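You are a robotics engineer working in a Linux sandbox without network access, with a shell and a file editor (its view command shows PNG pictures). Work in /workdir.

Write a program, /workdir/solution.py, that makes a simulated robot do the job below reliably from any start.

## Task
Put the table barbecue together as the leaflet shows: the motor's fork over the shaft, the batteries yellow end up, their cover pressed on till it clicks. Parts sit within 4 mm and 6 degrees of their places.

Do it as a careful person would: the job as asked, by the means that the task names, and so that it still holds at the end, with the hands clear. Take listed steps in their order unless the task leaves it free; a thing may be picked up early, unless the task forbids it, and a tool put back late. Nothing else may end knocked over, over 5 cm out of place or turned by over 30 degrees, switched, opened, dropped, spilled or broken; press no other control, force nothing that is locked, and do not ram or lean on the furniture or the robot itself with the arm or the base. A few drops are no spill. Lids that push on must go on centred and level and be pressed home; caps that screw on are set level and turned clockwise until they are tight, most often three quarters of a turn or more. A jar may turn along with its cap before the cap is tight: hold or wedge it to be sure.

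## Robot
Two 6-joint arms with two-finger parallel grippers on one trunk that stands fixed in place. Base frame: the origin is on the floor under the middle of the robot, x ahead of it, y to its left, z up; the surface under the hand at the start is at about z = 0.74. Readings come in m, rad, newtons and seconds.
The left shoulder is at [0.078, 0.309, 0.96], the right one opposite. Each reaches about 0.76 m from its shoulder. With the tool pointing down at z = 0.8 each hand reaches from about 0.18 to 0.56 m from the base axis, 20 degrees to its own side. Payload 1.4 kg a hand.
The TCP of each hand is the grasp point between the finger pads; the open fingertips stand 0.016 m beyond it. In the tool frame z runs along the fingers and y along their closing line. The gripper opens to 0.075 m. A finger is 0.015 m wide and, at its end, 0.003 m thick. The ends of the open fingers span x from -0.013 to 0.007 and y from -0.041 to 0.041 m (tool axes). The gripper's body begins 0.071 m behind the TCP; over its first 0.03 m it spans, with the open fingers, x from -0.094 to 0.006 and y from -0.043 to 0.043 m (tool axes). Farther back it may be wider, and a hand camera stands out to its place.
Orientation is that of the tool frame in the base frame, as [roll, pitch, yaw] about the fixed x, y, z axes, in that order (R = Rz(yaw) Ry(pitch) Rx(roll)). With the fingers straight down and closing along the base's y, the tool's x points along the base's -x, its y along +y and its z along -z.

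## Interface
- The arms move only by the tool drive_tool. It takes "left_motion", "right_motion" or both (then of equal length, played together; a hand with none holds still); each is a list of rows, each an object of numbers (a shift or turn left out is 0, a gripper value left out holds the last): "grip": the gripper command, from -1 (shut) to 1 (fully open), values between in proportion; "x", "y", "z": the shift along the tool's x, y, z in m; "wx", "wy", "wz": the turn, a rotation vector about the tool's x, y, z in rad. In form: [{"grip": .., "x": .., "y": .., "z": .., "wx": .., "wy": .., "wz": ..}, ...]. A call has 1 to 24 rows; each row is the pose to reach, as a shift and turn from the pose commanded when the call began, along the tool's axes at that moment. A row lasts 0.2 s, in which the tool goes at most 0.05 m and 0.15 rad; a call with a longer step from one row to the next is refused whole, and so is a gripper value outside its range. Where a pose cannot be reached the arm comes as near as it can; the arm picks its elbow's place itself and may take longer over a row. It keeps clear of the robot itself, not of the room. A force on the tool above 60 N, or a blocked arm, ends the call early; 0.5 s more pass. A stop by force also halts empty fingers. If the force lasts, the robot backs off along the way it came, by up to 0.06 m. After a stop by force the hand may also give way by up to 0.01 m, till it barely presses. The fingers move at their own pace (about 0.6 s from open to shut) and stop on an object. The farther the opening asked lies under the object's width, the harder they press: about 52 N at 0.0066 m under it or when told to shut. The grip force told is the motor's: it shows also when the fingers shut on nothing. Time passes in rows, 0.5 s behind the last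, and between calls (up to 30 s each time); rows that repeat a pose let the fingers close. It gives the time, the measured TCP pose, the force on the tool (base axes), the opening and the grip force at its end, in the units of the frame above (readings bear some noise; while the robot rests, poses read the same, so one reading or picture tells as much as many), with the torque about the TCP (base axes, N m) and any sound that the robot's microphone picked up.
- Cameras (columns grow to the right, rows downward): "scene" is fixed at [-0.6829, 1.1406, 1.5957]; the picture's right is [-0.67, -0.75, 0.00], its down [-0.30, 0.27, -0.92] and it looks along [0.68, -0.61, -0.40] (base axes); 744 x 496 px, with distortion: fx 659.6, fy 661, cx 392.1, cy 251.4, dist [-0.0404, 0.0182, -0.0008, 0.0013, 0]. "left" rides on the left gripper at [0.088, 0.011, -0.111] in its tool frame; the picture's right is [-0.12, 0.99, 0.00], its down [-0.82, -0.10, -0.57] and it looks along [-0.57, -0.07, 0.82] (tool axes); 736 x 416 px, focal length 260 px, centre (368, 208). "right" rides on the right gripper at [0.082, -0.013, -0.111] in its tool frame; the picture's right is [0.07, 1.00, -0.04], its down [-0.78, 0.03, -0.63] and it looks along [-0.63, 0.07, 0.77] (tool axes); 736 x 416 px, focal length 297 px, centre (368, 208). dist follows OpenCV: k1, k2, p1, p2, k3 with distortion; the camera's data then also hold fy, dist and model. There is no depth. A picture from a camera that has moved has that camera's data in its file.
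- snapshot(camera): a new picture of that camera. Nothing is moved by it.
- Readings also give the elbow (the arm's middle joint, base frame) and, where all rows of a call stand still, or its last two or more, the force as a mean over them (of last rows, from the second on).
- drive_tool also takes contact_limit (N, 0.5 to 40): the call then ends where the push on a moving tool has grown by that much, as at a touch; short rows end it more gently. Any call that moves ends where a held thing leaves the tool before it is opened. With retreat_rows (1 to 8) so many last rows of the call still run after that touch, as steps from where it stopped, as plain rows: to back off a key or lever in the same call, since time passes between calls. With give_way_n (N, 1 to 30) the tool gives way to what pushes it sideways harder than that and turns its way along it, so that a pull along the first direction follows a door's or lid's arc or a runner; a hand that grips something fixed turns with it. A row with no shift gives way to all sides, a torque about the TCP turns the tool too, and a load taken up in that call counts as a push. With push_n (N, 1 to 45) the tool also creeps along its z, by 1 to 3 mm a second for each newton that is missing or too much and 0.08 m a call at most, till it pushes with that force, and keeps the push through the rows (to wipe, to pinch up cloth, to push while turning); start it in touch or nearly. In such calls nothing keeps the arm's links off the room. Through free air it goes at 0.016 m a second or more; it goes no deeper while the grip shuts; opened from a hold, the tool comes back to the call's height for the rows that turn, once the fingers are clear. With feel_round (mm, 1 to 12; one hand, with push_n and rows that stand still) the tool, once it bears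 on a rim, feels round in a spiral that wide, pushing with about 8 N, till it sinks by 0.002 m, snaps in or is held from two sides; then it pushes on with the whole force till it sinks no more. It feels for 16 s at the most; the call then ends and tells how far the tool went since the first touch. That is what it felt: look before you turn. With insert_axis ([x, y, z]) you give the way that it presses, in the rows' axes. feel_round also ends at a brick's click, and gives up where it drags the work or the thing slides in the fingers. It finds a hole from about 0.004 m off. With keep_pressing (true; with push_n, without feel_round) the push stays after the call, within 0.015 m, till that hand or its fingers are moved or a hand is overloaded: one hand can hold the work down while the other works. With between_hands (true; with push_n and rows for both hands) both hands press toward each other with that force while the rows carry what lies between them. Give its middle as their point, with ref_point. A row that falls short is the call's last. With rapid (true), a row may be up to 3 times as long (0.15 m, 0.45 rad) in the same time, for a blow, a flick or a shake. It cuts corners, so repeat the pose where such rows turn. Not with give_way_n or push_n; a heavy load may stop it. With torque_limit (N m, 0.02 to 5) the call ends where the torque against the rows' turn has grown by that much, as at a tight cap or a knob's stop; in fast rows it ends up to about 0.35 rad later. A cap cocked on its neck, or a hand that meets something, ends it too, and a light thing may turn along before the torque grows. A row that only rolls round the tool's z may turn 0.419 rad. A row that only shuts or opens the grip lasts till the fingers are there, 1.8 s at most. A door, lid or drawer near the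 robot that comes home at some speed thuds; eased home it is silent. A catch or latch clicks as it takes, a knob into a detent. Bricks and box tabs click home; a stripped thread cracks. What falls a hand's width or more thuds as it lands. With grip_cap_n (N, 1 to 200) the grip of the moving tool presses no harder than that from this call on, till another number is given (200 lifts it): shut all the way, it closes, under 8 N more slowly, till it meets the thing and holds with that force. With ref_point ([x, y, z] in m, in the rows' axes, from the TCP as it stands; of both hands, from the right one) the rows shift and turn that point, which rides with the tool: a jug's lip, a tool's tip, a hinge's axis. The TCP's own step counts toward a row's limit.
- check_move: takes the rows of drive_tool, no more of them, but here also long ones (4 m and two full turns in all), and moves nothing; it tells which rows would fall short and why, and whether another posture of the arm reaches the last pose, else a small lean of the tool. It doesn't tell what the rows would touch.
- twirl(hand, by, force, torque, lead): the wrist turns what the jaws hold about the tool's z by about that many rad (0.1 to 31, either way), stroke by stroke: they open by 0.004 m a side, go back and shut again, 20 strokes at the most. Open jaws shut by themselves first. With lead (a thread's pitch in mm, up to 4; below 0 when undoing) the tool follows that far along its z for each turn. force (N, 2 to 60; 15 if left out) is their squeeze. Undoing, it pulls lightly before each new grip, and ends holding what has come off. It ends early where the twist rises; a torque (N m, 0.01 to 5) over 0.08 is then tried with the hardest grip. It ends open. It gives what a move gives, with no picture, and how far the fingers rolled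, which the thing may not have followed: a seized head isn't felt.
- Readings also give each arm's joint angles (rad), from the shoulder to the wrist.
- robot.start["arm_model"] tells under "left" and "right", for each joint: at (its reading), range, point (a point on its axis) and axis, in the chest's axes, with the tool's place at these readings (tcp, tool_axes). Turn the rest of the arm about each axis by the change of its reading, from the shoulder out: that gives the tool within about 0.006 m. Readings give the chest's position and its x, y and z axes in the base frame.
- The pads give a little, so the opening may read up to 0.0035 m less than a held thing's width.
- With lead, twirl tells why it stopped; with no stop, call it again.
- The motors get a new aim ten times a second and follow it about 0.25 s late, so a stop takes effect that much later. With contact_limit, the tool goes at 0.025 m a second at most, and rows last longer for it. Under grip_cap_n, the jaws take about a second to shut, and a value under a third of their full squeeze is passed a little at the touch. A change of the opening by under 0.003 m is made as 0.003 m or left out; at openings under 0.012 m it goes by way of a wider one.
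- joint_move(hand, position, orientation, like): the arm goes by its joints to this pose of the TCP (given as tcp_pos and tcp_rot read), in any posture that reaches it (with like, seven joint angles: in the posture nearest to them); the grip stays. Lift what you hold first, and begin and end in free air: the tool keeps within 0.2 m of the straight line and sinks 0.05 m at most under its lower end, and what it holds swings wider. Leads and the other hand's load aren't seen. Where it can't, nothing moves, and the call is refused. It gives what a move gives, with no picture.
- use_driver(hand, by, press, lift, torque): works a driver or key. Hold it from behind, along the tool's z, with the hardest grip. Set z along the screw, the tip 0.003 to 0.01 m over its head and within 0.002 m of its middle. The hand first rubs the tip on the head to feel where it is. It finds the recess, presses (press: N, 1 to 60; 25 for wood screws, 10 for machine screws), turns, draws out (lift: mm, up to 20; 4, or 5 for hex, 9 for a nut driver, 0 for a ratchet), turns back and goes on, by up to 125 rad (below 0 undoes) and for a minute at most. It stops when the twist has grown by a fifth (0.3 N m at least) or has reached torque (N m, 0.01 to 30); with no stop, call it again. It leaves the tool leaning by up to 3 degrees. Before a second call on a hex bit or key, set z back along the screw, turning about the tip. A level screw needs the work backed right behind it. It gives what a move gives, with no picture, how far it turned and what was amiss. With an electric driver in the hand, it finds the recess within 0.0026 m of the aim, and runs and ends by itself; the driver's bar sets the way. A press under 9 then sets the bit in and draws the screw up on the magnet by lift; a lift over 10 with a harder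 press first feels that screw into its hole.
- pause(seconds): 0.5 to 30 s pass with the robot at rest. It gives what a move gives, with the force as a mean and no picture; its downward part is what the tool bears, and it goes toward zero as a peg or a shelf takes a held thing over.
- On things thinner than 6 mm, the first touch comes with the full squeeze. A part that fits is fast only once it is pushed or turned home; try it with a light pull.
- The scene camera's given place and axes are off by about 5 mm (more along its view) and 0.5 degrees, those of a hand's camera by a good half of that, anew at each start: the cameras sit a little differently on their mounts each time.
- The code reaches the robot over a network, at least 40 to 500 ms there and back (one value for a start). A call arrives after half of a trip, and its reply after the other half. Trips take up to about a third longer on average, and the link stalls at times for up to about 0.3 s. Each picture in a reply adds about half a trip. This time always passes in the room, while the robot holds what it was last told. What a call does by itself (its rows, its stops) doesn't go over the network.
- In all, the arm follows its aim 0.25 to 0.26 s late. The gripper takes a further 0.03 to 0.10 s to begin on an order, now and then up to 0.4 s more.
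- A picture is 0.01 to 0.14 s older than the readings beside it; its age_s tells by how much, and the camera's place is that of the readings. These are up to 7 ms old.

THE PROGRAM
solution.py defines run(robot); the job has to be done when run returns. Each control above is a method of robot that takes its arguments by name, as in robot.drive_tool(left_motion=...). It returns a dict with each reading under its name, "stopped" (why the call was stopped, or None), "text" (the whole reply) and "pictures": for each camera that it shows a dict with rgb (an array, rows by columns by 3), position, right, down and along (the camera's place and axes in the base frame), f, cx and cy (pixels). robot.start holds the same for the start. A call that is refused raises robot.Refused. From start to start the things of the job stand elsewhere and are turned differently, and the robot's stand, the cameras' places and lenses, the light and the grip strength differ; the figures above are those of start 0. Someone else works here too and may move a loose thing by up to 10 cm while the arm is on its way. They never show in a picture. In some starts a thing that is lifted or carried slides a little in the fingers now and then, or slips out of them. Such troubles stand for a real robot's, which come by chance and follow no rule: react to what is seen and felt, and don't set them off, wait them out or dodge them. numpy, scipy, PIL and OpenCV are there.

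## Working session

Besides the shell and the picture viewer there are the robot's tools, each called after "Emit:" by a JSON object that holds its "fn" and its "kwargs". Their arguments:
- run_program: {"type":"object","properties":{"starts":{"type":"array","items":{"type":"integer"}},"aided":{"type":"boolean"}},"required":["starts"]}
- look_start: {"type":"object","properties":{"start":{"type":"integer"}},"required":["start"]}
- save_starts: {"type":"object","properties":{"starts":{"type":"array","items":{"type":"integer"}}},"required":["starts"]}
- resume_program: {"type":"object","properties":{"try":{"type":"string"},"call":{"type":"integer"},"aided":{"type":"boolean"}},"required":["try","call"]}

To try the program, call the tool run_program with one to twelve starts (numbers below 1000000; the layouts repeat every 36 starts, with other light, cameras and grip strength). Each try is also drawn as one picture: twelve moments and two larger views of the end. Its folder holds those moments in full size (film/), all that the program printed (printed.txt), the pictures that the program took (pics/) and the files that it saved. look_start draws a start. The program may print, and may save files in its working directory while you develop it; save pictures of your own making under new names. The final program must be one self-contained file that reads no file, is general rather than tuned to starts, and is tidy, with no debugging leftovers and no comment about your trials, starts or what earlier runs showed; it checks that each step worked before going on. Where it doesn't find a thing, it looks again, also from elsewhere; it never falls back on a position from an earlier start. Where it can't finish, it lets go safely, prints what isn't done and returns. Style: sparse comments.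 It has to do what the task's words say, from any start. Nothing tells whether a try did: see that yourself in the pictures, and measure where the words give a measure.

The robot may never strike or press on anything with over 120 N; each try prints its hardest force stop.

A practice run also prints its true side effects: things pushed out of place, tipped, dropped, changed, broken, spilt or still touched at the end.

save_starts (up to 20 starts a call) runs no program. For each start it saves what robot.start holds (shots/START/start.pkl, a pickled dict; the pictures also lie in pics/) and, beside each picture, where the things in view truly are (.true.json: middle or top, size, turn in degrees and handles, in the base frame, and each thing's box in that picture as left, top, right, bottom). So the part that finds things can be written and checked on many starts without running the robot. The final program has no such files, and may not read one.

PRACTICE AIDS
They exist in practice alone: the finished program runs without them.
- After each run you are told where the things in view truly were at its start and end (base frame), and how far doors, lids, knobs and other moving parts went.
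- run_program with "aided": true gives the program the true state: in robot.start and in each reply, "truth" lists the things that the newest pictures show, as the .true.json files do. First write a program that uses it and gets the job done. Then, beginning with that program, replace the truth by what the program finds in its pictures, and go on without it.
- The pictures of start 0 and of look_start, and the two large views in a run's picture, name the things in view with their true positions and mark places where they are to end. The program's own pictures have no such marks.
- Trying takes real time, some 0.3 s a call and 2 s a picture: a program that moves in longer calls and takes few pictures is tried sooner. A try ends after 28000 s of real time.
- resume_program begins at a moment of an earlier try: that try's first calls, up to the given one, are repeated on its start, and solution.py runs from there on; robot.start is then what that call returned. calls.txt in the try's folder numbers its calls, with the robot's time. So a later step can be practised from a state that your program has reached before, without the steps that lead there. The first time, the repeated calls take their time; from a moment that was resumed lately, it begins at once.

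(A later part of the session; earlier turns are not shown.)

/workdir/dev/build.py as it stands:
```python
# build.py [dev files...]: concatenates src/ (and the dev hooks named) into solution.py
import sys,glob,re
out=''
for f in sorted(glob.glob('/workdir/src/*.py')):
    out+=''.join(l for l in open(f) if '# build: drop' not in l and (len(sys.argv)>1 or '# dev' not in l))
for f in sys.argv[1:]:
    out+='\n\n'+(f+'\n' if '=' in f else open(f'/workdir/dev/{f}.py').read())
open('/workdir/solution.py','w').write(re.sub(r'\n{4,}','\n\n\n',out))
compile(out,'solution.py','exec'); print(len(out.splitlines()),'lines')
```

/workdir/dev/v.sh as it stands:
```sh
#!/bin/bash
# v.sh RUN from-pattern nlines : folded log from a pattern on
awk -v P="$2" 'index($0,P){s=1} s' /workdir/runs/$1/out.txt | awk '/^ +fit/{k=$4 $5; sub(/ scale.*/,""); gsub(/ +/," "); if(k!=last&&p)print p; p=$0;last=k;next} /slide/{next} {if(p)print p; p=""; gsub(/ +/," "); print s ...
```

```bash
cd /workdir; python dev/build.py hook r0; cat src/e_room.py
```

```text
2802 lines
from d_arm import *  # build: drop


# ---------------------------------------------------------------- seeing and moving in the room

TRUNK = Shape([box(-150, 148, -430, 430, 830, 897), box(-90, 50, -60, 60, 0, 1700)]
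              + [rod((60, s * 300, 897), (60, s * 300, 1000), 52) for s in SIDES], step=100)
STANDING = sigmas(1, 1, 0.3, 0.15, 0.15, 1)
PUSHED = sigmas(7, 7, 0, 0, 0, 4)
RATTLED = sigmas(1, 1, 0.3, 0.7, 0.2, 0.4)
JOLTED = sigmas(2, 2, 3, 2, 2, 2)
LONGEST_SLIDE = 0.026
SLANTS = [(0, 0, 1), (0.4, 0, 1), (-0.9, 0, 1), (0, 0.9, 1), (0, -0.9, 1), (0.9, 0, 1)]


class Room:
    """The things on the table as the cameras see them, and the arms among them."""

    def __init__(self, robot):
        self.robot, self.belief, self.things = robot, Belief(), []
        self.table = Frame(self.belief, None, shift(z=0.74), sigmas(0, 0, 8, 0, 0, 0))
        self.arms = [Arm(robot, self.belief, side) for side in HANDS]
        self.scene, self.unknown = None, 0.0

    @property
    def scale(self):
        return self.belief.scale

    @property
    def level(self):
        return self.table.at[2, 3]

    def other(self, arm):
        return self.arms[arm is self.arms[0]]

    def all(self, kind):
        return [thing for thing in self.things if thing.kind is kind]

    def add(self, kind, at, deviations):
        """Takes note of a thing on the table, and of what it holds if it is a rack."""
        thing = Thing(kind, self.table, inv(self.table.at) @ at, deviations)
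        self.things += [thing] + [Thing(part, thing, shift(*np.multiply(place, MM * self.scale)), loose)
                                  for part, place, loose in STOCK.get(kind, ())]
        return thing

    # seeing

    def look(self, arm=None):
        """A new picture from a hand, or from the scene camera, without the robot in it."""
        name = arm.side if arm else "scene"
        picture = self.robot.snapshot(camera=name)["pictures"][name]
        if arm:
            arm.stand_at(camera_pose(picture) @ inv(arm.mount))
        elif self.scene is None:
            self.scene = Frame(self.belief, None, camera_pose(picture), sigmas(8, 8, 8, .5, .5, .5))
        frame = arm.camera if arm else self.scene
        view = View(picture, frame.at)
        view.frame, view.reading = frame, arm and arm.reading
        if arm:
            gripper = gripper_shape(arm.width)
            if arm.finger_views < 4 and arm.width > 0.05 and not arm.held:
                self.find_fingers(arm, view, gripper)
            for hull in gripper.hulls:
                view.blank(apply(arm.at, hull), 16 if hull[:, 2].max() < -0.05 else 3)
        for hull in TRUNK.hulls:
            view.blank(hull)
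        for seen in [self.other(arm)] if arm else self.arms:
            centres, radii, _ = seen.balls(seen.posture, seen.width)
            upper = np.linspace(*seen.links(seen.posture)[0][:2], 7)
            view.blank_balls(np.r_[centres, upper], np.r_[radii, [0.04] * 7] + 0.012)
        return view

    def find_fingers(self, arm, view, gripper):
        """The fingers' outline tells how the camera truly sits on the hand."""
        slope = arm.slope() - lever(arm.at[:3, 3] - view.eye) @ arm.camera.slope()
        noise = np.diag(sigmas(0.3, 0.3, 0.3, 0.3, 0.3, 0.3) ** 2)
        fit = fit_shape(view, gripper, arm.at, slope @ self.belief.spread @ slope.T + noise, 1)
        if fit.over(0.4):
            self.accept(view, arm, fit, slope, noise)
            arm.finger_views += 1

    def restored(self, view):
        """The view, with its camera placed by all that is known now."""
        if view.reading is not None:
            view.frame.parent.stand_at(view.reading)
        view.camera = view.frame.at
        return view

    def expect(self, view, thing):
        """How the thing's pose in the picture follows from the states, and the picture's noise."""
        self.restored(view)
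        sight = thing.at[:3, 3] - view.eye
        slope = thing.slope() - lever(sight) @ view.frame.slope()
        slope[:3, 0] -= sight
        blur = 0.1 * MM + 0.25 * norm(sight) / view.f
        return slope, np.diag([blur] * 3 + [blur / thing.kind.shape.extent] * 3) ** 2

    def accept(self, view, frame, fit, slope, noise):
        surprise = twist_between(frame.at, fit.at)
        noise = noise + np.diag(np.repeat(0.08 * norm(surprise.reshape(2, 3), axis=1), 3)) ** 2
        self.belief.update(slope, noise, fit.information, fit.information @ surprise + fit.pull)
        view.camera = view.frame.at

    def whole(self, thing, riders):
        into = inv(thing.body[1])
        return thing.kind.shape.joined([(t.kind.shape, into @ t.body[1]) for t in riders])

    def fit(self, view, thing, tries=20, doubt=np.zeros(6)):
        """Fits a thing, and with the trough the parts that sit snugly on it."""
        slope, noise = self.expect(view, thing)
        extra = both(thing.parent.at[:3, :3]) * doubt
        spread = slope @ self.belief.spread @ slope.T + noise + extra @ extra.T
        snug = [t for t in self.things
                if thing.kind is TROUGH and t.kind in (REST, MOTOR, COVER) and t.rides_on(thing)]
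        others = [t.body for t in self.things if t is not thing and t not in snug]
        return fit_shape(view, self.whole(thing, snug), thing.at, spread, self.scale, others, tries)

    def observe(self, view, thing, doubt=None, tries=20):
        """Corrects the belief by the thing's edges. With `doubt` it may have moved that far.
        Tells whether the thing was seen, or None if the picture cannot show it."""
        shaded = thing.kind is GRATE and isinstance(thing.parent, Thing)
        fit, plain = self.fit(view, thing, tries), thing.kind.plain - 0.11 * shaded
        if fit.length < 50:
            return None
        for widening, least in ((1, plain), (2.5, plain + 0.12)) if doubt is not None else ():
            moved = self.fit(view, thing, 100 if fit.score > 0.55 else 500, widening * doubt)
            margin = 0.02 + (100 if thing.kind is TROUGH else 15) / fit.length
            if moved.over(max(least, fit.score + margin)) and moved.evidence > 1.1 * fit.evidence:
                thing.loosen(widening * doubt)
                fit = moved
            if fit.over(plain):
                break
        if fit.over(plain):
            self.accept(view, thing, fit, *self.expect(view, thing))
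        return fit.over(plain)

    def track(self, view, thing):
        """Observes a thing that may have moved a little, and first what it rests on, which
        vouches for it if it is hidden."""
        doubt, vouched = PUSHED + JOLTED * thing.fallen, None
        if isinstance(thing.parent, Thing):
            doubt, vouched = RATTLED, self.track(view, thing.parent)
        thing.loosen(0.05 * doubt)
        seen = self.observe(view, thing, doubt)
        return vouched if seen is None else seen

    def track_load(self, view, thing, carried=True):
        """A rod in the hand is seen along its length, which does not show how far it sticks out."""
        doubt = sigmas(2, 0.2, 2, 0.3, 0.16 / thing.kind.shape.extent, 0.3)
        if carried and self.fit(view, thing).length > 50:
            slides = np.outer(thing.parent.slide - np.arange(0, LONGEST_SLIDE, 0.0014), UP)
            if not self.mind_swivel(view, thing, slides) and thing.kind is not SHAFT:
                self.mind_slide(view, thing, slides)
        before, is_rod = thing.local, thing.kind in (SHAFT, SPIT)
        self.observe(view, thing, doubt if carried and not is_rod else None)
        thing.local = thing.local @ shift((inv(thing.local) @ before)[0, 3] * is_rod)

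    def fits(self, view, thing, poses, tries, doubt):
        """Fits a thing from each of some poses."""
        before, fits = thing.local, []
        for thing.local in inv(thing.parent.at) @ poses:
            fits.append(self.fit(view, thing, tries, doubt))
        thing.local = before
        return fits

    def evidence(self, views, thing, poses, tries, doubt=np.zeros(6)):
        """How well the pictures bear out each of some poses of a thing."""
        gains = np.zeros(len(poses))
        for view in views:
            gains += [fit.evidence for fit in self.fits(view, thing, poses, tries, doubt)]
        print('  slide', gains.round())  # dev
        return gains

    def choose(self, views, thing, poses, tries, doubt=np.zeros(6)):
        """Moves a thing to the one of the poses that the pictures bear out clearly better, if any."""
        choices = inv(thing.parent.at) @ [thing.at, *poses]
        gains = self.evidence(views, thing, [thing.at, *poses], tries, doubt)
        gains[0] += 12 + 0.05 * abs(gains[0])
        thing.local = choices[gains.argmax()]
        return gains.argmax()

    def mind_offset(self, views, thing):
        """Notes how far a long part lies from the middle of its rack."""
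        offsets = np.arange(-24, 25, 4) * MM
        gains = self.evidence(views, thing, thing.at @ shift(offsets), 10) + 40 * (offsets == 0)
        thing.local = thing.local @ shift(np.average(offsets, weights=np.exp((gains - gains.max()) / 20)))

    def mind_hub(self, views, spit, offset):
        """Notes how far a seated spit lies along its axis, by where its rod turns to yellow brass."""
        along, step_up = np.arange(-40, 41) * MM / 4 - offset, np.sign(np.arange(-12, 13))
        line, rises = apply(spit.at, np.outer(HUB * MM * self.scale + along, [1, 0, 0])), []
        for view in views:
            sight = line.mean(0) - self.restored(view).eye
            if view.shows(line[12:]).all() and abs(unit(sight) @ spit.at[:3, 0]) < 0.3:
                yellow = cv2.remap(view.lab(), np.float32([view.project(line)[0]]), None, cv2.INTER_LINEAR)[0, :, 2]
                rises.append(np.correlate(yellow, step_up) / (sight @ sight))
        if rises:
            spit.local = spit.local @ shift(along[12 + sum(rises).argmax()])

    def mind_slide(self, view, thing, slides, tries=4):
        """Notes by which of some shifts the thing has slid, if it has."""
        z = thing.at[2, 3]  # dev
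        if self.choose([view], thing, pose(position=slides) @ thing.at, tries):
            note(f'slid{(z - thing.at[2, 3]) / MM:.0f}')  # dev
            thing.loosen(sigmas(0.7, 0, 1, 0, 0.5, 0))

    def mind_swivel(self, view, thing, slides):
        """Notes if a load has clearly turned between the pads rather than slid, and tells so."""
        def best(poses):
            return max(self.fits(view, thing, poses @ thing.at, 10, doubt), key=lambda fit: fit.evidence)

        pads, doubt = thing.parent.at @ shift(z=PAD), sigmas(1, 0, 1, 0, 1.5, 0)
        turned = best(pads @ pose(ry(np.arange(-24, 25, 4) * DEG)) @ inv(pads))
        if norm(twist_between(turned.at, thing.at)[3:]) < 3 * DEG:
            return False
        slid = best(pose(position=slides))
        clear = turned.over(slid.score + 0.15) and turned.evidence > slid.evidence + (80 if turned.over(0.78) else 200)
        if clear:
            note(f'swivel{norm(twist_between(turned.at, thing.at)[3:]) / DEG:.0f}')  # dev
            thing.local = inv(thing.parent.at) @ turned.at
            thing.loosen(doubt)
        return clear

    def mind_jolt(self, views, thing):
        """Notes if a thing lies askew on its seat, or beside it."""
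        poses = [self.fit(view, thing, 200, widening * JOLTED).at for view in views for widening in (1, 2.5)]
        poses = [at for at in poses if at[2, 3] > thing.at[2, 3] - 0.002]
        if poses and self.choose(views, thing, poses, 10, JOLTED / 4):
            thing.loosen(JOLTED)

    def mind_twins(self, views, thing):
        """Turns a thing round in the belief if the pictures show it the other way round."""
        def evidence(view, local):
            thing.local = local
            if thing.kind is not BATTERY:
                return self.fit(view, thing).evidence
            ends = apply(thing.body[1], [[0, 0, 0.039], [0, 0, 0.008]])
            axis, sight = thing.at[:3, 2], unit(self.restored(view).eye - ends[0])
            facing = sight - axis * (axis @ sight)
            yellow = view.lab()[view.index(view.project(ends + 0.012 * unit(facing))[0])][:, 2]
            return (yellow[0] - yellow[1]) * view.shows(ends).all() * (norm(facing) > 0.4)

        doubted = thing.kind is BATTERY or thing.fallen
        choices = [thing.local @ twin for twin in [np.eye(4)] + thing.kind.twins
                   if doubted or twin[2, 2] > 0]
        if len(choices) > 1:
            gains = np.array([sum(evidence(view, local) for view in views) for local in choices])
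            print('  twins', thing.kind.name, gains)  # dev
            gains[0] += 12
            thing.local = choices[gains.argmax()]

    # moving

    def gap(self, centres, radii, bodies):
        """The least distance of each set of balls from the table and the bodies."""
        gaps = centres[..., 2] - self.level - self.unknown + 0.003 * (radii < 0.002)
        for shape, placement in bodies:
            gaps = np.minimum(gaps, shape.distance(apply(inv(placement), centres), radii + 0.025))
        return (gaps - radii).min(-1)

    def clearance(self, arm, angles, width, load=None, ignore=()):
        """For each posture, the least gap between the arm with its load and everything else."""
        centres, radii, tool = arm.balls(angles, width)
        own = np.arange(len(radii) - 7)
        least = (TRUNK.distance(centres, radii + 0.05) - radii)[..., own[:-3]].min(-1) - 0.022
        if load is not None:
            own = np.r_[own, len(radii) + np.arange(len(load))]
            centres = np.concatenate([centres, apply(tool, load)], -2)
            radii = np.r_[radii, np.zeros(len(load))]
        bodies = [t.body for t in self.things if t is not arm.held and t not in ignore]
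        least = np.minimum(least, self.gap(centres, radii, bodies + [(TRUNK, np.eye(4))]))

        shoulder, elbow = np.split(arm.links(angles)[0][..., :2, :], 2, -2)
        offsets, along = centres[..., own, :] - shoulder, unit(elbow - shoulder)
        nearest = (offsets * along).sum(-1, keepdims=True).clip(0, 0.264) * along
        return np.minimum(least, (norm(offsets - nearest, axis=-1) - radii[own] - 0.04).min(-1))

    def load_of(self, arm):
        return arm.held and apply(arm.held.local, arm.held.kind.shape.probes * self.scale)

    def gap_between_arms(self, arm, angles):
        def balls(one, at):
            centres, radii, tool = one.balls(at, one.width)
            big = (radii > 0.008) | (np.arange(len(radii)) % 6 == 0)
            load = np.zeros((0, 3)) if one.held is None else self.load_of(one)[::4]
            return (np.concatenate([centres[..., big, :], apply(tool, load)], -2),
                    np.r_[radii[big], np.full(len(load), 0.01)])

        other = self.other(arm)
        (a, ra), (b, rb) = balls(arm, angles), balls(other, other.posture)
        return (norm(a[..., None, :] - b, axis=-1) - ra[:, None] - rb).min((-1, -2))

    def detours(self, arm, goal):
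        """Paths of joint angles to a pose: the straight one, then up, over and down, ever wider."""
        ends = np.array([arm.command, arm.reading_for(goal)])
        slopes = np.multiply.outer(SLANTS, np.arange(0, 0.4, 0.0125)).mT
        legs = arm.joints_for(pose(position=slopes) @ ends[:, None, None])[0]
        legs[:, :, 1:] = legs[:, :, 1:].clip(*INNER_LIMITS)
        level = np.rint((ends[:, 2, 3].max() - ends[:, 2, 3]) / 0.0125).astype(int)
        shapes = [((0, 0), (0, 0), 0)] + [(slant, level + rise, 0) for slant in ((0, 0), (1, 0))
                                          for rise in range(0, 16, 3)]
        chance = np.random.default_rng(0)
        for slants, width in product([(0, 0, 1), (0, 0, 0, 1, 2, 3, 4, 5)], np.linspace(0.1, 0.6, 150)):
            bulge = width * (chance.normal(size=6) - [0, 0.5, 0.8, 0, 0, 0])
            shapes.append((chance.choice(slants, 2), chance.integers(0, level + 10), bulge))
        for slant, (up, down), bulge in shapes:
            first, last = legs[0, slant[0], :up + 1], legs[1, slant[1], :down + 1][::-1]
            count = int((np.abs(first[-1] - last[0]) + 3 * np.abs(bulge)).max() / 0.04) + 2
            share = np.linspace(0, 1, count)[1:-1, None]
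            over = first[-1] + share * (last[0] - first[-1]) + np.sin(np.pi * share) * bulge
            path = np.r_[first, over.clip(*INNER_LIMITS), last]
            outward = ((arm.links(path)[0][:, 3] - arm.foot) * rz(path[:, 0])[..., 0]).sum(1)
            if outward.min() > min(0.09, *outward[[0, -1]]) - 0.01:
                yield path

    def route(self, arm, goal):
        """The first path that keeps clear of everything and the load about level, or else the one
        that does so best."""
        plans = []
        for path in self.detours(arm, goal):
            gaps = np.minimum(self.clearance(arm, path, arm.width, self.load_of(arm)),
                              self.gap_between_arms(arm, path) - 0.02)
            gone = np.r_[0, np.cumsum(norm(np.diff(path, axis=0), axis=1))]
            wanted = np.minimum(np.minimum(gaps[0] + 0.02 * gone, 0.02),
                                gaps[-1] + 0.02 * (gone[-1] - gone)) - 0.002
            share = ((gaps + 0.003) / (wanted.clip(0) + 0.003))[gaps < wanted].min(initial=1)
            ups = arm.links(path)[2][:, 2, :3]
            tilts = np.arccos((ups @ ups[0]).clip(-1, 1)) * bool(arm.held)
            swing = max(0, tilts.max() - tilts[-1] - 0.45)
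            if share > 0.45:
                plans.append((0.5 * swing + 0.01 * gone[-1] - min(share, 0.85), path))
            if share > 0.85 and not swing:
                break
        if plans and min(p[0] for p in plans) > -0.72: self.tight(arm, *min(plans, key=lambda plan: plan[0]))  # dev
        return min(plans, key=lambda plan: plan[0])[1] if plans else None

    def travel(self, arm, goal, opening=None):
        path = self.route(arm, goal)
        if path is None:
            raise Trouble(f"the {arm.side} arm finds no free way")
        arm.follow(path, pace=0.6 if arm.held else 0.85)
        if not arm.in_step or norm(arm.miss[:3]) > (0.012 if arm.held else 0.005):
            arm.fall_in_step()
        if opening is not None and abs(opening - arm.width) > 0.004:
            arm.jaws(opening)

    def leanings(self, arm, tools):
        """The poses, leant ever more from or toward the shoulder."""
        leans = np.array([0, 0.05, -0.05, 0.1, -0.1, 0.2, -0.2, 0.35])
        axis = np.cross(tools[..., :3, 3] - arm.foot, UP)
        return nudged(tools, np.multiply.outer(leans, np.concatenate([0 * axis, unit(axis)], -1)))

    def within_reach(self, arm, tool):
        tools = self.leanings(arm, tool)
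        return tools[np.argmax(arm.solve(tools)[1].clip(None, 0.01))]

    def stand_off(self, arm, tool, distance, opening):
        """A pose about that far behind the given one, in reach and with room for the jaws."""
        if distance < 0.01:
            return shift(z=distance) @ tool
        back, up = combinations(distance * np.array([1, 0.7, 0.4]), distance * np.arange(5) / 3)
        tools = self.leanings(arm, shift(z=up) @ tool @ shift(z=-back)).reshape(-1, 4, 4)
        angles, spare = arm.solve(tools)
        cost = (norm(twist_between(tools[0], tools) * np.repeat([1, 0.15], 3), axis=1)
                + 20 * (distance / 6 - self.clearance(arm, angles, opening)).clip(0)
                + 20 * (0.03 - spare).clip(0))
        return tools[cost.argmin()]

    def hover(self, arm, tool):
        """Stands the open hand off from a pose, so that its camera sees what is there."""
        self.travel(arm, self.stand_off(arm, tool, 0.06, 0.065), 0.065)

    def park(self, arm):
        angles = np.array([np.sign(arm.foot[1]) * 0.7, 0.1, -0.1, -0.2, 0, 0])
        if np.abs(arm.posture - angles).max() > 0.25:
            self.travel(arm, arm.links(angles)[2])

    def visit(self, arm, target, heading, elevation, distance):
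        """Brings a hand's camera to look at a point, as nearly as it can from the given side."""
        radial = np.arctan2(*(target - arm.foot)[1::-1])
        yaw, pitch, far = combinations(radial + np.arange(-2.1, 2.2, 0.3), np.arange(-0.3, 1.3, 0.2),
                                       (1, 1.25, 1.5, 2, 2.6, 3.4))
        axes = rz(yaw) @ ry(-pitch) @ DOWN
        sight = arm.mount[:3, :3] @ rx(0.25)[:, 2]
        tools = pose(axes, target - axes @ arm.mount[:3, 3] - distance * far[:, None] * (axes @ sight))
        cost = norm(axes @ sight - rz(heading) @ ry(elevation)[:, 0], axis=1) + 0.6 * far
        angles, spare = arm.solve(tools)
        order = [k for k in np.argsort(cost) if spare[k] > 0.06][:60]
        free = (self.clearance(arm, angles[order], WIDEST, self.load_of(arm)) > 0.024) \
            & (self.gap_between_arms(arm, angles[order]) > 0.045)
        if not free.any():
            raise Trouble(f"the {arm.side} camera has no place to look from")
        self.travel(arm, tools[order][free][0], None if arm.held else WIDEST)
        return self.look(arm)
```

Emit:
{"fn": "run_program", "kwargs": {"starts": [319], "aided": true}}

```text
start 319: the program ran to its end; ended at 1471 s after 935 calls; force stops 0; side effects: none; picture: runs/046_start319/film.png
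truly, at the start (base frame, m): barbecue trough middle [0.612, -0.161, 0.826], turned 11.0 degrees; charcoal grate middle [0.348, -0.11, 0.774], turned -95.0 degrees; notched spit rest middle [0.356, -0.403, 0.783], turned -4.0 degrees; notched spit rest middle [0.359, -0.363, 0.783], turned -4.0 degrees; brass worm shaft middle [0.377, -0.469, 0.769], turned 178.0 degrees; red spit motor middle [0.326, -0.276, 0.779], turned -67.0 degrees; blue battery middle [0.72, -0.52, 0.771], turned -86.0 degrees; blue battery middle [0.394, -0.659, 0.771], turned 37.0 degrees; cogged spit middle [0.433, 0.338, 0.77], turned -90.0 degrees; cogged spit middle [0.433, 0.294, 0.77], turned -90.0 degrees; cogged spit middle [0.433, 0.248, 0.77], turned -90.0 degrees; cogged spit middle [0.433, 0.204, 0.77], turned -90.0 degrees; cogged spit middle [0.433, 0.16, 0.77], turned -90.0 degrees; cogged spit middle [0.434, 0.115, 0.77], turned -90.0 degrees; red cog guard middle [0.379, -0.535, 0.759], turned 6.0 degrees; battery cover middle [0.63, -0.442, 0.761], turned 136.0 degrees
truly, at the end (base frame, m): barbecue trough middle [0.43, -0.111, 0.826], turned -102.0 degrees; charcoal grate middle [0.413, -0.083, 0.821], turned 78.0 degrees; notched spit rest middle [0.483, -0.098, 0.859], turned 78.0 degrees; notched spit rest middle [0.343, -0.068, 0.859], turned 78.0 degrees; brass worm shaft middle [0.505, -0.102, 0.855], turned -102.0 degrees; red spit motor middle [0.474, -0.247, 0.849], turned -102.0 degrees; cogged spit middle [0.398, 0.016, 0.876], turned -102.0 degrees; cogged spit middle [0.391, -0.021, 0.876], turned -102.0 degrees; cogged spit middle [0.382, -0.057, 0.876], turned -102.0 degrees; cogged spit middle [0.376, -0.095, 0.876], turned -102.0 degrees; cogged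 spit middle [0.369, -0.131, 0.876], turned -102.0 degrees; cogged spit middle [0.36, -0.166, 0.876], turned -102.0 degrees; red cog guard middle [0.52, -0.105, 0.905], turned 79.0 degrees; battery cover middle [0.473, -0.252, 0.888], turned 78.0 degrees; shaft block middle [0.377, -0.469, 0.759], turned -92.0 degrees; slotted block middle [0.358, -0.384, 0.759], turned -94.0 degrees
grate:r5@30 drag:r14/14>-106 stray0:4.4 grate:r14@10 rest:r37@20 rest:r35@0 shaft:r82@30 x x [trough LOST #233] found[-1 -2  0  0  0  0] x x motor:r2@0 ? ? [worm shaft LOST #325] found[1 1 0 1 0 0] aside motor:r2@0 shaft:r82@30 x c motor:r2@0 x x x x x x ? ? [worm shaft LOST #480] found[1 2 1 0 0 0] aside motor:r2@0 shaft:r59@20 motor:r2@0 battery:r47@10 battery:r76@60 cover:r7@47 press34! spit:r5@30 spit:l5@30 c c c spit:l5@30 c c c spit:l4@20 c spit:l3@10 guard:r71@30 The barbecue is put together. 1610s
```

```bash
cd /workdir; W=150 X='down\|STATE' dev/v.sh 046_start319 'NOTE shaft:r82' 130 | cut -c1-120
```

```text
NOTE shaft:r82@30 198
 fit 1610 pic 199 cradle of the shaft 0.78/662 d [ 1.1 1.6 0.5 -0. -0.1 0.1]
 fit 1612 pic 199 worm shaft 0.69/394 d [-0. 0.2 0.1 -0. 0. -0.1]
 fit 1614 pic 202 cradle of the shaft 0.82/720 d [ 0.8 1.4 -0. 0. -0. 0.3]
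 fit 1616 pic 202 worm shaft 0.70/436 d [ 0.1 0.4 0.1 -0. -0. 0.1]
 width 0.0119 miss [ 0.05 0.13 0.25 0.03 0.01 -0.02]
 offset [ 0.25 -0.12 0.41 0.02 0. -0.04]
 fit 1617 pic 205 worm shaft 0.69/359 d [-0. 0.2 0.5 0. -0. 0.1]
 fit 1632 pic 207 worm shaft 0.59/358 d [-0. -0.1 0.3 0. 0.1 0. ]
 fit 1634 pic 211 trough 0.48/2752 d [-0.3 2.8 -1.3 0.4 -0.1 0.1]
 fit 1649 pic 211 worm shaft 0.60/361 d [ 0.2 -0.1 -0.1 -1. 0.2 0.1]
 over [-0. -0.] [ 0.8 0.52 21.17 0.16 -0.31 -0.16] miss [ 0.34 -0.9 -1.41 -0.37 -0.07 -0.17] [ 4.2 1.3 -1.8]
 fit 1651 pic 213 trough 0.46/2623 d [ 1.2 -0.9 -0.3 0.3 -0. -0.3]
 fit 1666 pic 213 worm shaft 0.57/355 d [ 0.2 -0. -0. -0.7 0.1 0.1]
 over [-0. -0.] [-0.32 -0.16 18.89 -0.12 -0.09 0.06] miss [-0.09 0.33 1.28 -0.07 0.14 0.06] [ 2.4 0.5 -1. ]
 over [-0. -0.] [-0.12 0.4 15.26 0.11 0.02 0.19] miss [ 0.39 0.01 1.64 -0.02 -0.12 0.18] [-0.2 1.6 0. ]
NOTE x 219
 over [-0. -0.8] [ 0.1 -0.57 18.18 -0.2 -0.02 -0. ] miss [ 0.22 -0.17 0.54 0.02 0.2 -0. ] [-0.1 -0.5 -1.2]
 over [-0. -0.8] [ 0.23 -0.55 13.96 -0.11 -0.02 -0.01] miss [ 0.2 -0.3 0.33 -0. 0.11 -0.01] [ 1.1 1. -1.9]
NOTE x 225
 fit 1668 pic 226 trough 0.35/2736 d [-0.2 -0.8 0.9 -0.6 0.1 0.2]
 fit 1702 pic 226 worm shaft 0.45/357 d [ 0. 0. 0.2 -2. 0.3 0.1]
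 over [-2. -0.] [-1.82 -0.11 17.55 -0.06 -0.27 0.24] miss [-0.13 -0.12 -0.07 -0.27 0.11 0.23] [ 1.3 0.4 -1.6]
 over [-2. -0.] [-2.14 -0.3 12.27 -0.03 0.19 0.23] miss [-0.24 0.16 -1.32 0.18 -0.02 0.23] [ 3.7 1.2 -1.6]
 fit 1706 pic 232 trough 0.28/2671 d [-1. 0.7 -0.6 -0.1 0.3 -0.3]
NOTE [the trough is not where it should be #233] 233
 find trough [405.59 -85.25 745.98] [0.69 0.52 0.68 0.51 0.6 0.5 0.55 0.47] [0.52]
NOTE found[-1 -2 0 0 0 0] 243
 fit 1707 pic 240 trough 0.48/2910 d [ 1.3 1.3 -2.1 -0. 0.2 0. ]
 fit 1708 pic 242 trough 0.54/2854 d [-1.6 -0.9 0.1 -0. 0.2 -0. ]
 fit 1709 pic 238 trough 0.53/2813 d [ 0.9 0.3 -0.7 -0.2 0.3 -0.1]
 fit 1711 pic 248 trough 0.49/2626 d [-0.9 3.1 -1.4 0.5 -0.1 0. ]
 fit 1745 pic 248 worm shaft 0.62/365 d [ 0.1 0. 0.4 -3. 0.5 0.3]
 over [-0. -0.] [-0.3 -1.13 20.76 0.04 -0.47 0.37] miss [-0.98 0.57 -1.78 -0.49 0.07 0.36] [ 0.3 0.2 -2.1]
 fit 1747 pic 250 trough 0.43/2695 d [ 1.5 -1.1 -0. 0.2 -0.1 -0.4]
 fit 1762 pic 250 worm shaft 0.48/366 d [ 0.1 -0. 0.2 -0.3 0.1 0. ]
 over [-0. -0.] [ 0.35 -0.15 18.74 -0.15 0.11 -0.01] miss [-0.21 -0.36 1.13 0.13 0.12 -0.01] [-3. -0.2 -2.6]
 over [-0. -0.] [ 0.34 0.14 14.33 -0.11 -0. -0.05] miss [ 0.07 -0.38 0.7 0.02 0.11 -0.05] [-2.2 -0.3 -1.2]
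NOTE x 256
 over [-1.33 -0.4 ] [-1.13 -0.55 17.47 -0.17 0.09 -0.22] miss [-0.19 -0.19 -0.16 0.13 0.16 -0.21] [-1.9 -1.4 -2.3]
 over [-1.33 -0.4 ] [-1.61 0.18 15.35 -0.03 0.2 -0.22] miss [ 0.6 0.08 1.74 0.2 -0. -0.21] [-1.6 -0.7 -0.7]
NOTE x 262
 fit 1764 pic 263 trough 0.45/2734 d [-1. 2. -0.2 0.3 -0.1 0.1]
 fit 1798 pic 263 worm shaft 0.42/382 d [ 0. 0.1 0.5 -1.7 0.3 0.1]
 over [-0. -0.8] [-0.1 -0.41 16.55 0.02 -0.05 -0.23] miss [ 0.4 -0.02 -1.03 -0.07 0.01 -0.23] [ 3.6 1.2 -1.2]
 over [-0. -0.8] [ 0.26 -0.97 13.15 0.02 -0.05 -0.24] miss [-0.23 -0.22 -0.49 -0.06 0. -0.23] [ 6.2 1. -2.1]
 fit 1800 pic 269 trough 0.37/1911 d [ 0.3 -1.4 -1.6 -0. 0.1 -0.1]
 fit 1834 pic 269 worm shaft 0.52/177 d [-0. 0.1 -0.7 1. -0.2 -0.1]
 lowered [-0.6 -0.2 6. 0.5 0.9 -0.2]
 fit 1836 pic 274 trough 0.48/3658 d [ 0.5 -1.2 -0.6 -0.1 0. -0. ]
 fit 1842 pic 274 worm shaft 0.56/316 d [-1.7 0.3 0.2 -0.1 0. -0.5]
 end worm shaft [True] [-0.5 -1.4 0.1 -0. -0.1 -0.4]
 fit 1844 pic 277 trough 0.51/3548 d [ 0.7 0.1 -0.6 -0.5 -0.2 0.3]
 fit 1846 pic 279 trough 0.48/4111 d [ 0. 0.1 -0.2 -0.2 -0.2 0. ]
 fit 1848 pic 277 trough 0.51/3551 d [ 0.7 -0.1 -0.6 -0.3 -0.2 0. ]
 fit 1850 pic 279 trough 0.47/4137 d [-0.3 -0.2 0.2 -0.1 -0. 0. ]
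 fit 1852 pic 277 grate 0.54/1824 d [-1.2 0.7 0.7 0.3 0.1 0.2]
 fit 1854 pic 279 grate 0.37/1780 d [-4.1 -0.1 1.1 0.6 2.9 0.2]
 fit 1859 pic 277 grate 0.55/1728 d [ 2.9 0.2 0.3 -0.4 -1.8 0.4]
 fit 1864 pic 279 grate 0.38/1784 d [-0. 0. -0. 0. 0. -0.]
 fit 1865 pic 277 grate 0.55/1723 d [-1.2 0.9 0.5 0.2 0. 0.1]
 fit 1866 pic 279 grate 0.40/1943 d [-0.1 -1.3 1. -0. -0.1 0.1]
 end grate [True, True] [-0.4 -0.9 0.3 -0. 0.1 0.2]
 fit 1868 pic 277 trough 0.58/3597 d [-0.3 -0.1 -0.7 -0.2 0.2 0.1]
 fit 1870 pic 279 trough 0.51/4080 d [ 0.1 0.2 -0.4 0. -0.1 -0. ]
 fit 1872 pic 277 spit rest 0.65/595 d [-1.7 -1.3 0.3 -0.7 1.9 -0.1]
 fit 1874 pic 279 spit rest 0.57/623 d [-0.5 0. -0.9 0. 0.6 -0.1]
 fit 1879 pic 277 spit rest 0.62/594 d [-0.7 -0.5 0.5 -0.2 0.9 0.2]
 fit 1884 pic 279 spit rest 0.55/555 d [-0.1 0. 0. 0. -0. -0.1]
 fit 1885 pic 277 spit rest 0.62/608 d [ 0.1 0.3 0. -0. -0.3 0.2]
 fit 1886 pic 279 spit rest 0.55/607 d [-0.2 -0.2 -0.8 -0. 0.1 -0.1]
 end spit rest [True, True] [ 0.5 -0.5 -0.1 0.2 0. 0.1]
 fit 1888 pic 277 trough 0.61/3587 d [-0.9 -0.3 -0.1 -0.1 0.4 0.1]
 fit 1890 pic 279 trough 0.62/4164 d [-0.6 -0.3 0.4 0. 0.4 -0. ]
 fit 1892 pic 277 spit rest 0.76/591 d [ 0. -1.3 1.4 0.1 1.3 0.1]
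 fit 1894 pic 279 spit rest 0.63/1604 d [ 0.6 -0.3 0.4 -0.1 -0.3 -0. ]
 fit 1899 pic 277 spit rest 0.74/592 d [-0.6 -0.1 0.2 0.3 0.8 0. ]
 fit 1904 pic 279 spit rest 0.63/1604 d [-0. -0. 0. -0. 0. -0.]
 fit 1905 pic 277 spit rest 0.73/589 d [-0.1 -0.1 0.2 0.2 0.4 -0. ]
 fit 1906 pic 279 spit rest 0.63/1607 d [ 0.5 -0.2 0.3 -0.1 -0.4 0. ]
 end spit rest [True, True] [ 0.6 -0.4 0.1 -0. 0. -0. ]
 fit 1908 pic 277 trough 0.63/3571 d [-1. -0.2 -0.1 -0.1 0.3 0.1]
 fit 1910 pic 279 trough 0.62/4165 d [-0.4 -0.2 0.3 0. 0.3 -0. ]
 fit 1912 pic 277 worm shaft 0.63/398 d [ 0.8 -0.1 3.2 -3. 0.6 0.1]
 fit 1914 pic 279 worm shaft 0.36/35 d [ 0.4 -0.3 0.9 4. -0.8 -3.6]
 fit 1918 pic 277 worm shaft 0.24/220 d [-0.9 0.3 -0.2 -0. 0. 0. ]
 fit 1922 pic 279 worm shaft 0.29/31 d [ 0. -0. 0. 0. -0. -0.1]
 fit 1923 pic 277 worm shaft 0.63/378 d [ 2.3 2.6 0.9 -0.2 -0. 1.1]
 fit 1924 pic 279 worm shaft 0.08/42 d [ 0.1 -0. 0.1 -0. -0. -0. ]
 end worm shaft [True, None] [-2.7 0. 0.2 0. -0.1 0.9]
 cost 0.0 0.0
NOTE motor:r2@0 280
 fit 1928 pic 282 motor 0.87/674 d [ 0.1 0.1 0.2 -0.4 -0.1 0.2]
 twins motor [469.21 418.84]
 fit 1932 pic 285 motor 0.85/763 d [ 0. 0. 0. -0.3 -0.1 0.1]
 twins motor [529.18 461.21]
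 width 0.0611 miss [ 0.36 -0.12 -0.14 0.1 0.28 -0.1 ]
 offset [ 0.24 -0.34 0.16 -0.22 -0.18 -0.09]
 fit 1933 pic 288 motor 0.83/853 d [ 0.4 -0.6 -0.2 -0.5 -0.3 0.2]
 fit 1969 pic 290 motor 0.82/855 d [ 0.1 0. -0.1 0. -0.1 0.1]
 fit 1971 pic 294 trough 0.58/2157 d [-1.8 -0.4 -3.2 -0.1 0.2 0. ]
 fit 2007 pic 294 motor 0.77/834 d [-0.1 -0.1 -0.2 0. 0.1 0.1]
 over [-0. -0.] [ 2.32 -2.52 14.83 -0.64 -0.99 0.18] miss [-2.1 -0.9 -9.17 -0.81 0.84 0.17] [-1. -1.6 7.2]
 fit 2009 pic 296 trough 0.55/2222 d [ 0.3 -0.8 0. -0.4 -0.2 0.1]
 fit 2045 pic 296 motor 0.77/787 d [ 0.2 0.5 -0. 0.7 -0.2 0.1]
 over [-0. -0.] [ 2.14 -2.48 14.64 -0.74 -0.61 0.03] miss [-2.05 -1.13 -4.54 -0.44 0.86 0.02] [-0.4 -1.2 0.7]
 over [-0. -0.] [ 0.75 -1.62 14.15 -0.23 -0.21 0.18] miss [-1.47 -0.23 -0.95 -0.15 0.27 0.17] [-4.3 -0.7 -2.5]
 fit 2047 pic 303 trough 0.58/2299 d [ 0.2 0.3 0.8 0.1 0.1 -0.2]
 fit 2083 pic 303 motor 0.82/644 d [ 0. 0.2 0. 0.2 -0. -0. ]
 lowered [-0.3 0.6 1. 0.4 -0. 0.2]
 fit 2085 pic 308 trough 0.65/2689 d [ 0.8 -0.4 0.7 0. -0.1 -0.2]
 fit 2091 pic 308 motor 0.85/698 d [-0. -0.1 0.9 -0.1 0. 0.1]
 end motor [True] [-0.2 0.5 0.4 -0. -0. 0.1]
 fit 2093 pic 312 trough 0.63/3636 d [-1.1 0.3 -0.4 -0.1 0.3 0.2]
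 fit 2095 pic 314 trough 0.60/4177 d [-0.1 0.4 0.5 0. 0.2 -0. ]
 fit 2097 pic 312 trough 0.64/3646 d [-1. -0.1 -0.4 -0.1 0.3 0.1]
 fit 2099 pic 314 trough 0.61/4180 d [-0.1 0.2 0.5 0. 0.2 -0. ]
 fit 2101 pic 312 grate 0.54/1711 d [-0.2 0.6 0.5 0.3 -0.2 0. ]
 fit 2103 pic 314 grate 0.38/1788 d [-2.7 0.1 1.2 0.8 2.6 0.2]
 fit 2108 pic 312 grate 0.54/1725 d [ 2.5 0.2 -0.3 -0.3 -1.8 0.3]
 fit 2113 pic 314 grate 0.38/1794 d [-0.1 -0. 0.1 0. 0. 0. ]
 fit 2114 pic 312 grate 0.55/1713 d [-0.3 0.6 0.5 0.3 -0.1 0. ]
 fit 2115 pic 314 grate 0.40/1954 d [ 0.5 -0.9 1.1 -0. -0.2 0.1]
 end grate [True, True] [-0.3 -0.9 0.3 0.2 0.2 0.1]
 fit 2117 pic 312 trough 0.65/3609 d [-0.9 -0.2 -0.4 -0.1 0.2 0.1]
 fit 2119 pic 314 trough 0.61/4183 d [-0.1 0.2 0.4 0. 0.2 -0. ]
 fit 2121 pic 312 spit rest 0.68/616 d [-1.9 -1.5 0.5 -0.8 1.5 -0.2]
 fit 2123 pic 314 spit rest 0.59/702 d [ 0.3 0.6 -0.6 -0. -0. -0.1]
 fit 2128 pic 312 spit rest 0.62/623 d [-0.5 -0.1 0.1 0.1 -0.4 0.3]
 fit 2133 pic 314 spit rest 0.60/699 d [ 0. 0. -0. -0. 0. -0.]
```

```bash
cd /workdir; cat dev/rel.py; cat dev/sf.py; grep -n -A14 '^SHAFT = ' src/b_parts.py; grep -n -A16 '^TROUGH' src/b_parts.py | head -40; grep -n -A10 '^STEPS' src/b_parts.py
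```

```text
# rel.py RUN name [a b]: truth of a part in the trough's axes over time (aided runs)
import sys,pickle,glob; sys.path.insert(0,'/workdir/src')
from b_parts import *
np.set_printoptions(precision=1,suppress=True,linewidth=200)
D=pickle.load(open(sorted(glob.glob(f'/workdir/runs/*{sys.argv[1]}/log.pkl'))[-1],'rb')); last=None
a,b=map(int,sys.argv[3:5]) if len(sys.argv)>3 else (0,10**6)
for i,(_,_,r) in list(enumerate(D['log']))[a:b]:
    N={}
    for x in r.get('truth') or []: N.setdefault(x['name'].split()[-1],[]).append(x)
    if 'trough' not in N: continue
    t=N['trough'][0]; s=t['size'][0]/.312
    M=pose(rz(t['yaw']*DEG),(*t['centre'][:2],t['foot_top_z'][0]+.002))@shift(-.025*s,-.0225*s)
    o=' '.join(f"{apply(inv(M),x['centre'])/s/MM} {wrap(x['yaw']-t['yaw'],180):.0f} t{x['tilt']}" for x in N.get(sys.argv[2],[]) if norm(apply(inv(M),x['centre'])[:2])<.2)
    if o and o!=last: print(i,o); last=o
# sf.py run cols zoom items...: f12 = fit overlay (cropped), p30 = whole picture, p30:x:y:w:h = crop (upright coords)
import sys,glob,pickle; sys.path.insert(0,'/workdir/src'); sys.path.insert(0,'/workdir/dev')
from d_arm import *
import b_parts
from mont import mont
KINDS={k.name:k for k in vars(b_parts).values() if isinstance(k,Kind)}
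def load(run): return pickle.load(open(sorted(glob.glob(f'/workdir/runs/*{run}/log.pkl'))[-1],'rb'))
def picture(D,i,c=None):
    P=D['log'][i][2]['pictures']; c=c or list(P)[0]; p=dict(P[c]); p['rgb']=cv2.imdecode(p['rgb'],1); return c,p
def view_of(D,F):
    c,p=picture(D,F['pic']); v=View(p,F['camera']); v.clear=np.unpackbits(D['masks'][F['pic']]).reshape(v.clear.shape); v.name=c
    S=pose(np.eye(3)*F['scale'])
    return v,[(KINDS[n].shape,a@S) for n,a in F['others'] if n in KINDS]
import os
CROP=tuple(map(int,os.environ.get("C","620,400").split(",")))
def overlay(D,k,z,crop=CROP):
    F=D['fits'][k] if isinstance(k,int) else k; v,O=view_of(D,F); sh=KINDS[F['kind']].shape
    idx,pts,ln=visible_edges(v,sh,F['at'],F['scale'],O,3000); px=v.project(apply(F['at'],pts if len(idx) else sh.corners))[0]
    if z==0: z=float(np.clip(min(np.array(crop)/(np.ptp(px,axis=0)+30)),0.84,5))
    im=cv2.resize(v.rgb[...,::-1],None,fx=z,fy=z,interpolation=cv2.INTER_CUBIC)
    if len(idx) and not os.environ.get("RAW"):
        w=match(v,F['at'][None],pts,sh.tangent[idx],ln,0.8)[2][0]
        for p,ww in zip(px,w): cv2.circle(im,tuple((((p+0.5)*z-0.5)*16).astype(int)),12 if z>1.2 else 4,(0,255,0) if ww>0.3 else (255,0,255),-1,cv2.LINE_AA,4)
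    c=(px.min(0)+px.max(0))/2*z; w,h=crop
    x=int(np.clip(c[0]-w/2,0,max(0,im.shape[1]-w))); y=int(np.clip(c[1]-h/2,0,max(0,im.shape[0]-h))); im=im[y:y+h,x:x+w]
    im=np.ascontiguousarray(im[::-1,::-1] if v.name!='scene' else im)
    cv2.putText(im,f"f{k if isinstance(k,int) else ''} p{F['pic']} {F['score']:.2f}",(5,18),0,0.55,(255,255,0),2); return im
if __name__=='__main__':
    D=load(sys.argv[1]); z=float(sys.argv[3]); ims=[]
    for a in sys.argv[4:]:
        if a[0]=='@': D=load(a[1:]); continue
        if a[0]=='f': ims.append(overlay(D,int(a[1:]),z)); continue
        i,*r=map(int,a[1:].split(':')); c,p=picture(D,i); im=p['rgb'][...,::-1]
        if c!='scene': im=im[::-1,::-1]
        if r: im=im[r[1]:r[1]+r[3],r[0]:r[0]+r[2]]
        zz=z or min(620/im.shape[1],400/im.shape[0])
        im=cv2.resize(np.ascontiguousarray(im),None,fx=zz,fy=zz,interpolation=cv2.INTER_CUBIC); cv2.putText(im,a,(5,18),0,0.55,(255,255,0),2); ims.append(im)
    mont(ims,'/workdir/view/a.png',int(sys.argv[2]))
194:SHAFT = Kind("worm shaft", Shape(shaft_solids(), ragged=0.08), rolls=ROLLS, lift=14, entry=11, slack=(3, 1.4),
195-             play=9, plain=0.28,
196-             holds=[holds((x, 0, 2), ALONG, 13.4, abs(x) / 35 + 0.4 * (lean == 0), lean=lean)
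197-                    for x in (-40, 0, 40) for lean in (0, -8)]
198-             + [holds((s * 80, 0, 2), ALONG, 13.4, RESCUE) for s in SIDES])
199-MOTOR = Kind("motor", Shape(*motor_solids(), 1.5), (0,), twins=[rz(np.pi), rx(np.pi), ry(np.pi)],
200-             lies=[rx(k * QUARTER) for k in range(4)] + [ry(QUARTER), ry(-77 * DEG)], entry=12.5,
201-             holds=[holds((0, 0, 50), ALONG, 63.4), holds((0, 0, 58), ACROSS, 34.6, 0.4),
202-                    holds((0, 0, 33), ALONG, 63.4, RESCUE, ALL_ROUND),
203-                    holds((0, 0, 16), ACROSS, 34.6, RESCUE, [p for p in ALL_ROUND if abs(p) > 80])])
204-BATTERY = Kind("battery", Shape(*battery_solids(), 1.5), AROUND, twins=[ry(np.pi)],
205-               lies=[ry(k * QUARTER) for k in range(3)], entry=29.5,
206-               holds=[holds((0, 0, 40), AROUND, 25), tip_holds(4, 44, (0, 5, 10), 25, 2),
207-                      holds((0, 0, 27), [0], 25, RESCUE, ALL_ROUND)]
208-               + [holds((0, -3 * s, 23.3), [0], 46.5, RESCUE + 1, [0], 90 * s) for s in SIDES])
9:TROUGH_FLOOR = np.transpose(combinations(np.arange(-100, 101, 25), np.arange(-50, 51, 25), 45)) * MM
10-
11-
12-def trough_solids():
13-    solids = walls(-120.6, 120.6, -72.3, 72.3, 45.4, 109.2, 2.8)
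14-    solids += [box(-117.8, 117.8, -69.5, 69.5, 45.4, 47.7)]
15-    for sx in SIDES:
16-        for sy in SIDES:
17-            solids += [box(sx * 72.4, sx * 101.4, sy * 77.4, sy * 80.3, 79.5, 109.2),
18-                       box(sx * 72.4, sx * 75.4, sy * 72.3, sy * 77.4, 79.5, 109.2),
19-                       box(sx * 98.4, sx * 101.4, sy * 72.3, sy * 77.4, 79.5, 109.2),
20-                       rod((sx * 112.7, sy * 52.7, 45.4), (sx * 112.7, sy * 82.6, 2), 3.7,
21-                           rims=(0, 0)),
22-                       box(sx * 105.9, sx * 119.5, sy * 72.9, sy * 86.6, 0, 1)]
23-        ends = sx * 120.6, sx * 126.5
24-        pin = sx * 123.4, 113.8
25-        solids += [rod((sx * 112.7, -78.6, 3), (sx * 112.7, 78.6, 3), 3, rims=(0, 0)),
--
181:TROUGH = Kind("trough", Shape(trough_solids()), (0,), play=9, plain=0.35, holds=(
182-    [holds((x, s * 70.9, 93), ALONG, 2.5, abs(x) / 150) for s in SIDES for x in (-45, 0, 45)]
183-    + [holds((t * 87, s * 74.9, 95), ALONG, 10.8, 0.7) for s in SIDES for t in SIDES]
184-    + [holds((s * 119.2, y, 93), ACROSS, 2.5, 0.4) for s in SIDES for y in (-30, 15)]))
185-GRATE = Kind("grate", Shape(grate_solids()), entry=62, slack=(4, 4), plain=0.33,
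186-             holds=[holds((0, 0, 46), [heading], width, cost + max(0, pitch - 42) / 4, [pitch])
187-                    for headings, width, cost in ((ALONG, 11.6, 0), (ACROSS, 42.4, 0.6))
188-                    for heading in headings for pitch in PITCHES]
189-             + [holds((0, 0, 48), ACROSS, 42.4, 1, (-22, -8))])
190-REST = Kind("spit rest", Shape(rest_solids()), lies=[rx(QUARTER)], lift=22, entry=27, plain=0.3,
191-            holds=[holds((x, 0, 19), ALONG, 3.3, abs(x) / 60) for x in (-38.5, 0, 38.5)]
192-            + [holds((x, -s * 6, 18.45), ALONG, 37, RESCUE + abs(x) / 60, [0], s * 90)
193-               for x in (-38.5, 0, 38.5) for s in SIDES])
194-SHAFT = Kind("worm shaft", Shape(shaft_solids(), ragged=0.08), rolls=ROLLS, lift=14, entry=11, slack=(3, 1.4),
195-             play=9, plain=0.28,
196-             holds=[holds((x, 0, 2), ALONG, 13.4, abs(x) / 35 + 0.4 * (lean == 0), lean=lean)
197-                    for x in (-40, 0, 40) for lean in (0, -8)]
234:STEPS = ([(GRATE, (0, 0, 47.7), 0)]
235-         + [(REST, (0, s * 74.85, 110.5), 0) for s in SIDES]
236-         + [(SHAFT, (0.8, 96.6, 110.6), 0), (MOTOR, (160.25, 96.45, 72.1), 0)]
237-         + [(BATTERY, (160.25, 96.45 + s * 15.2, 107.6), 0) for s in SIDES]
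238-         + [(COVER, (160.2, 96.7, 131), 0)]
239-         + [(SPIT, (x, -38.7, 133.6), 90) for x in NOTCHES[::-1]]
240-         + [(GUARD, (0, 113.8, 150.6), 0)])
```

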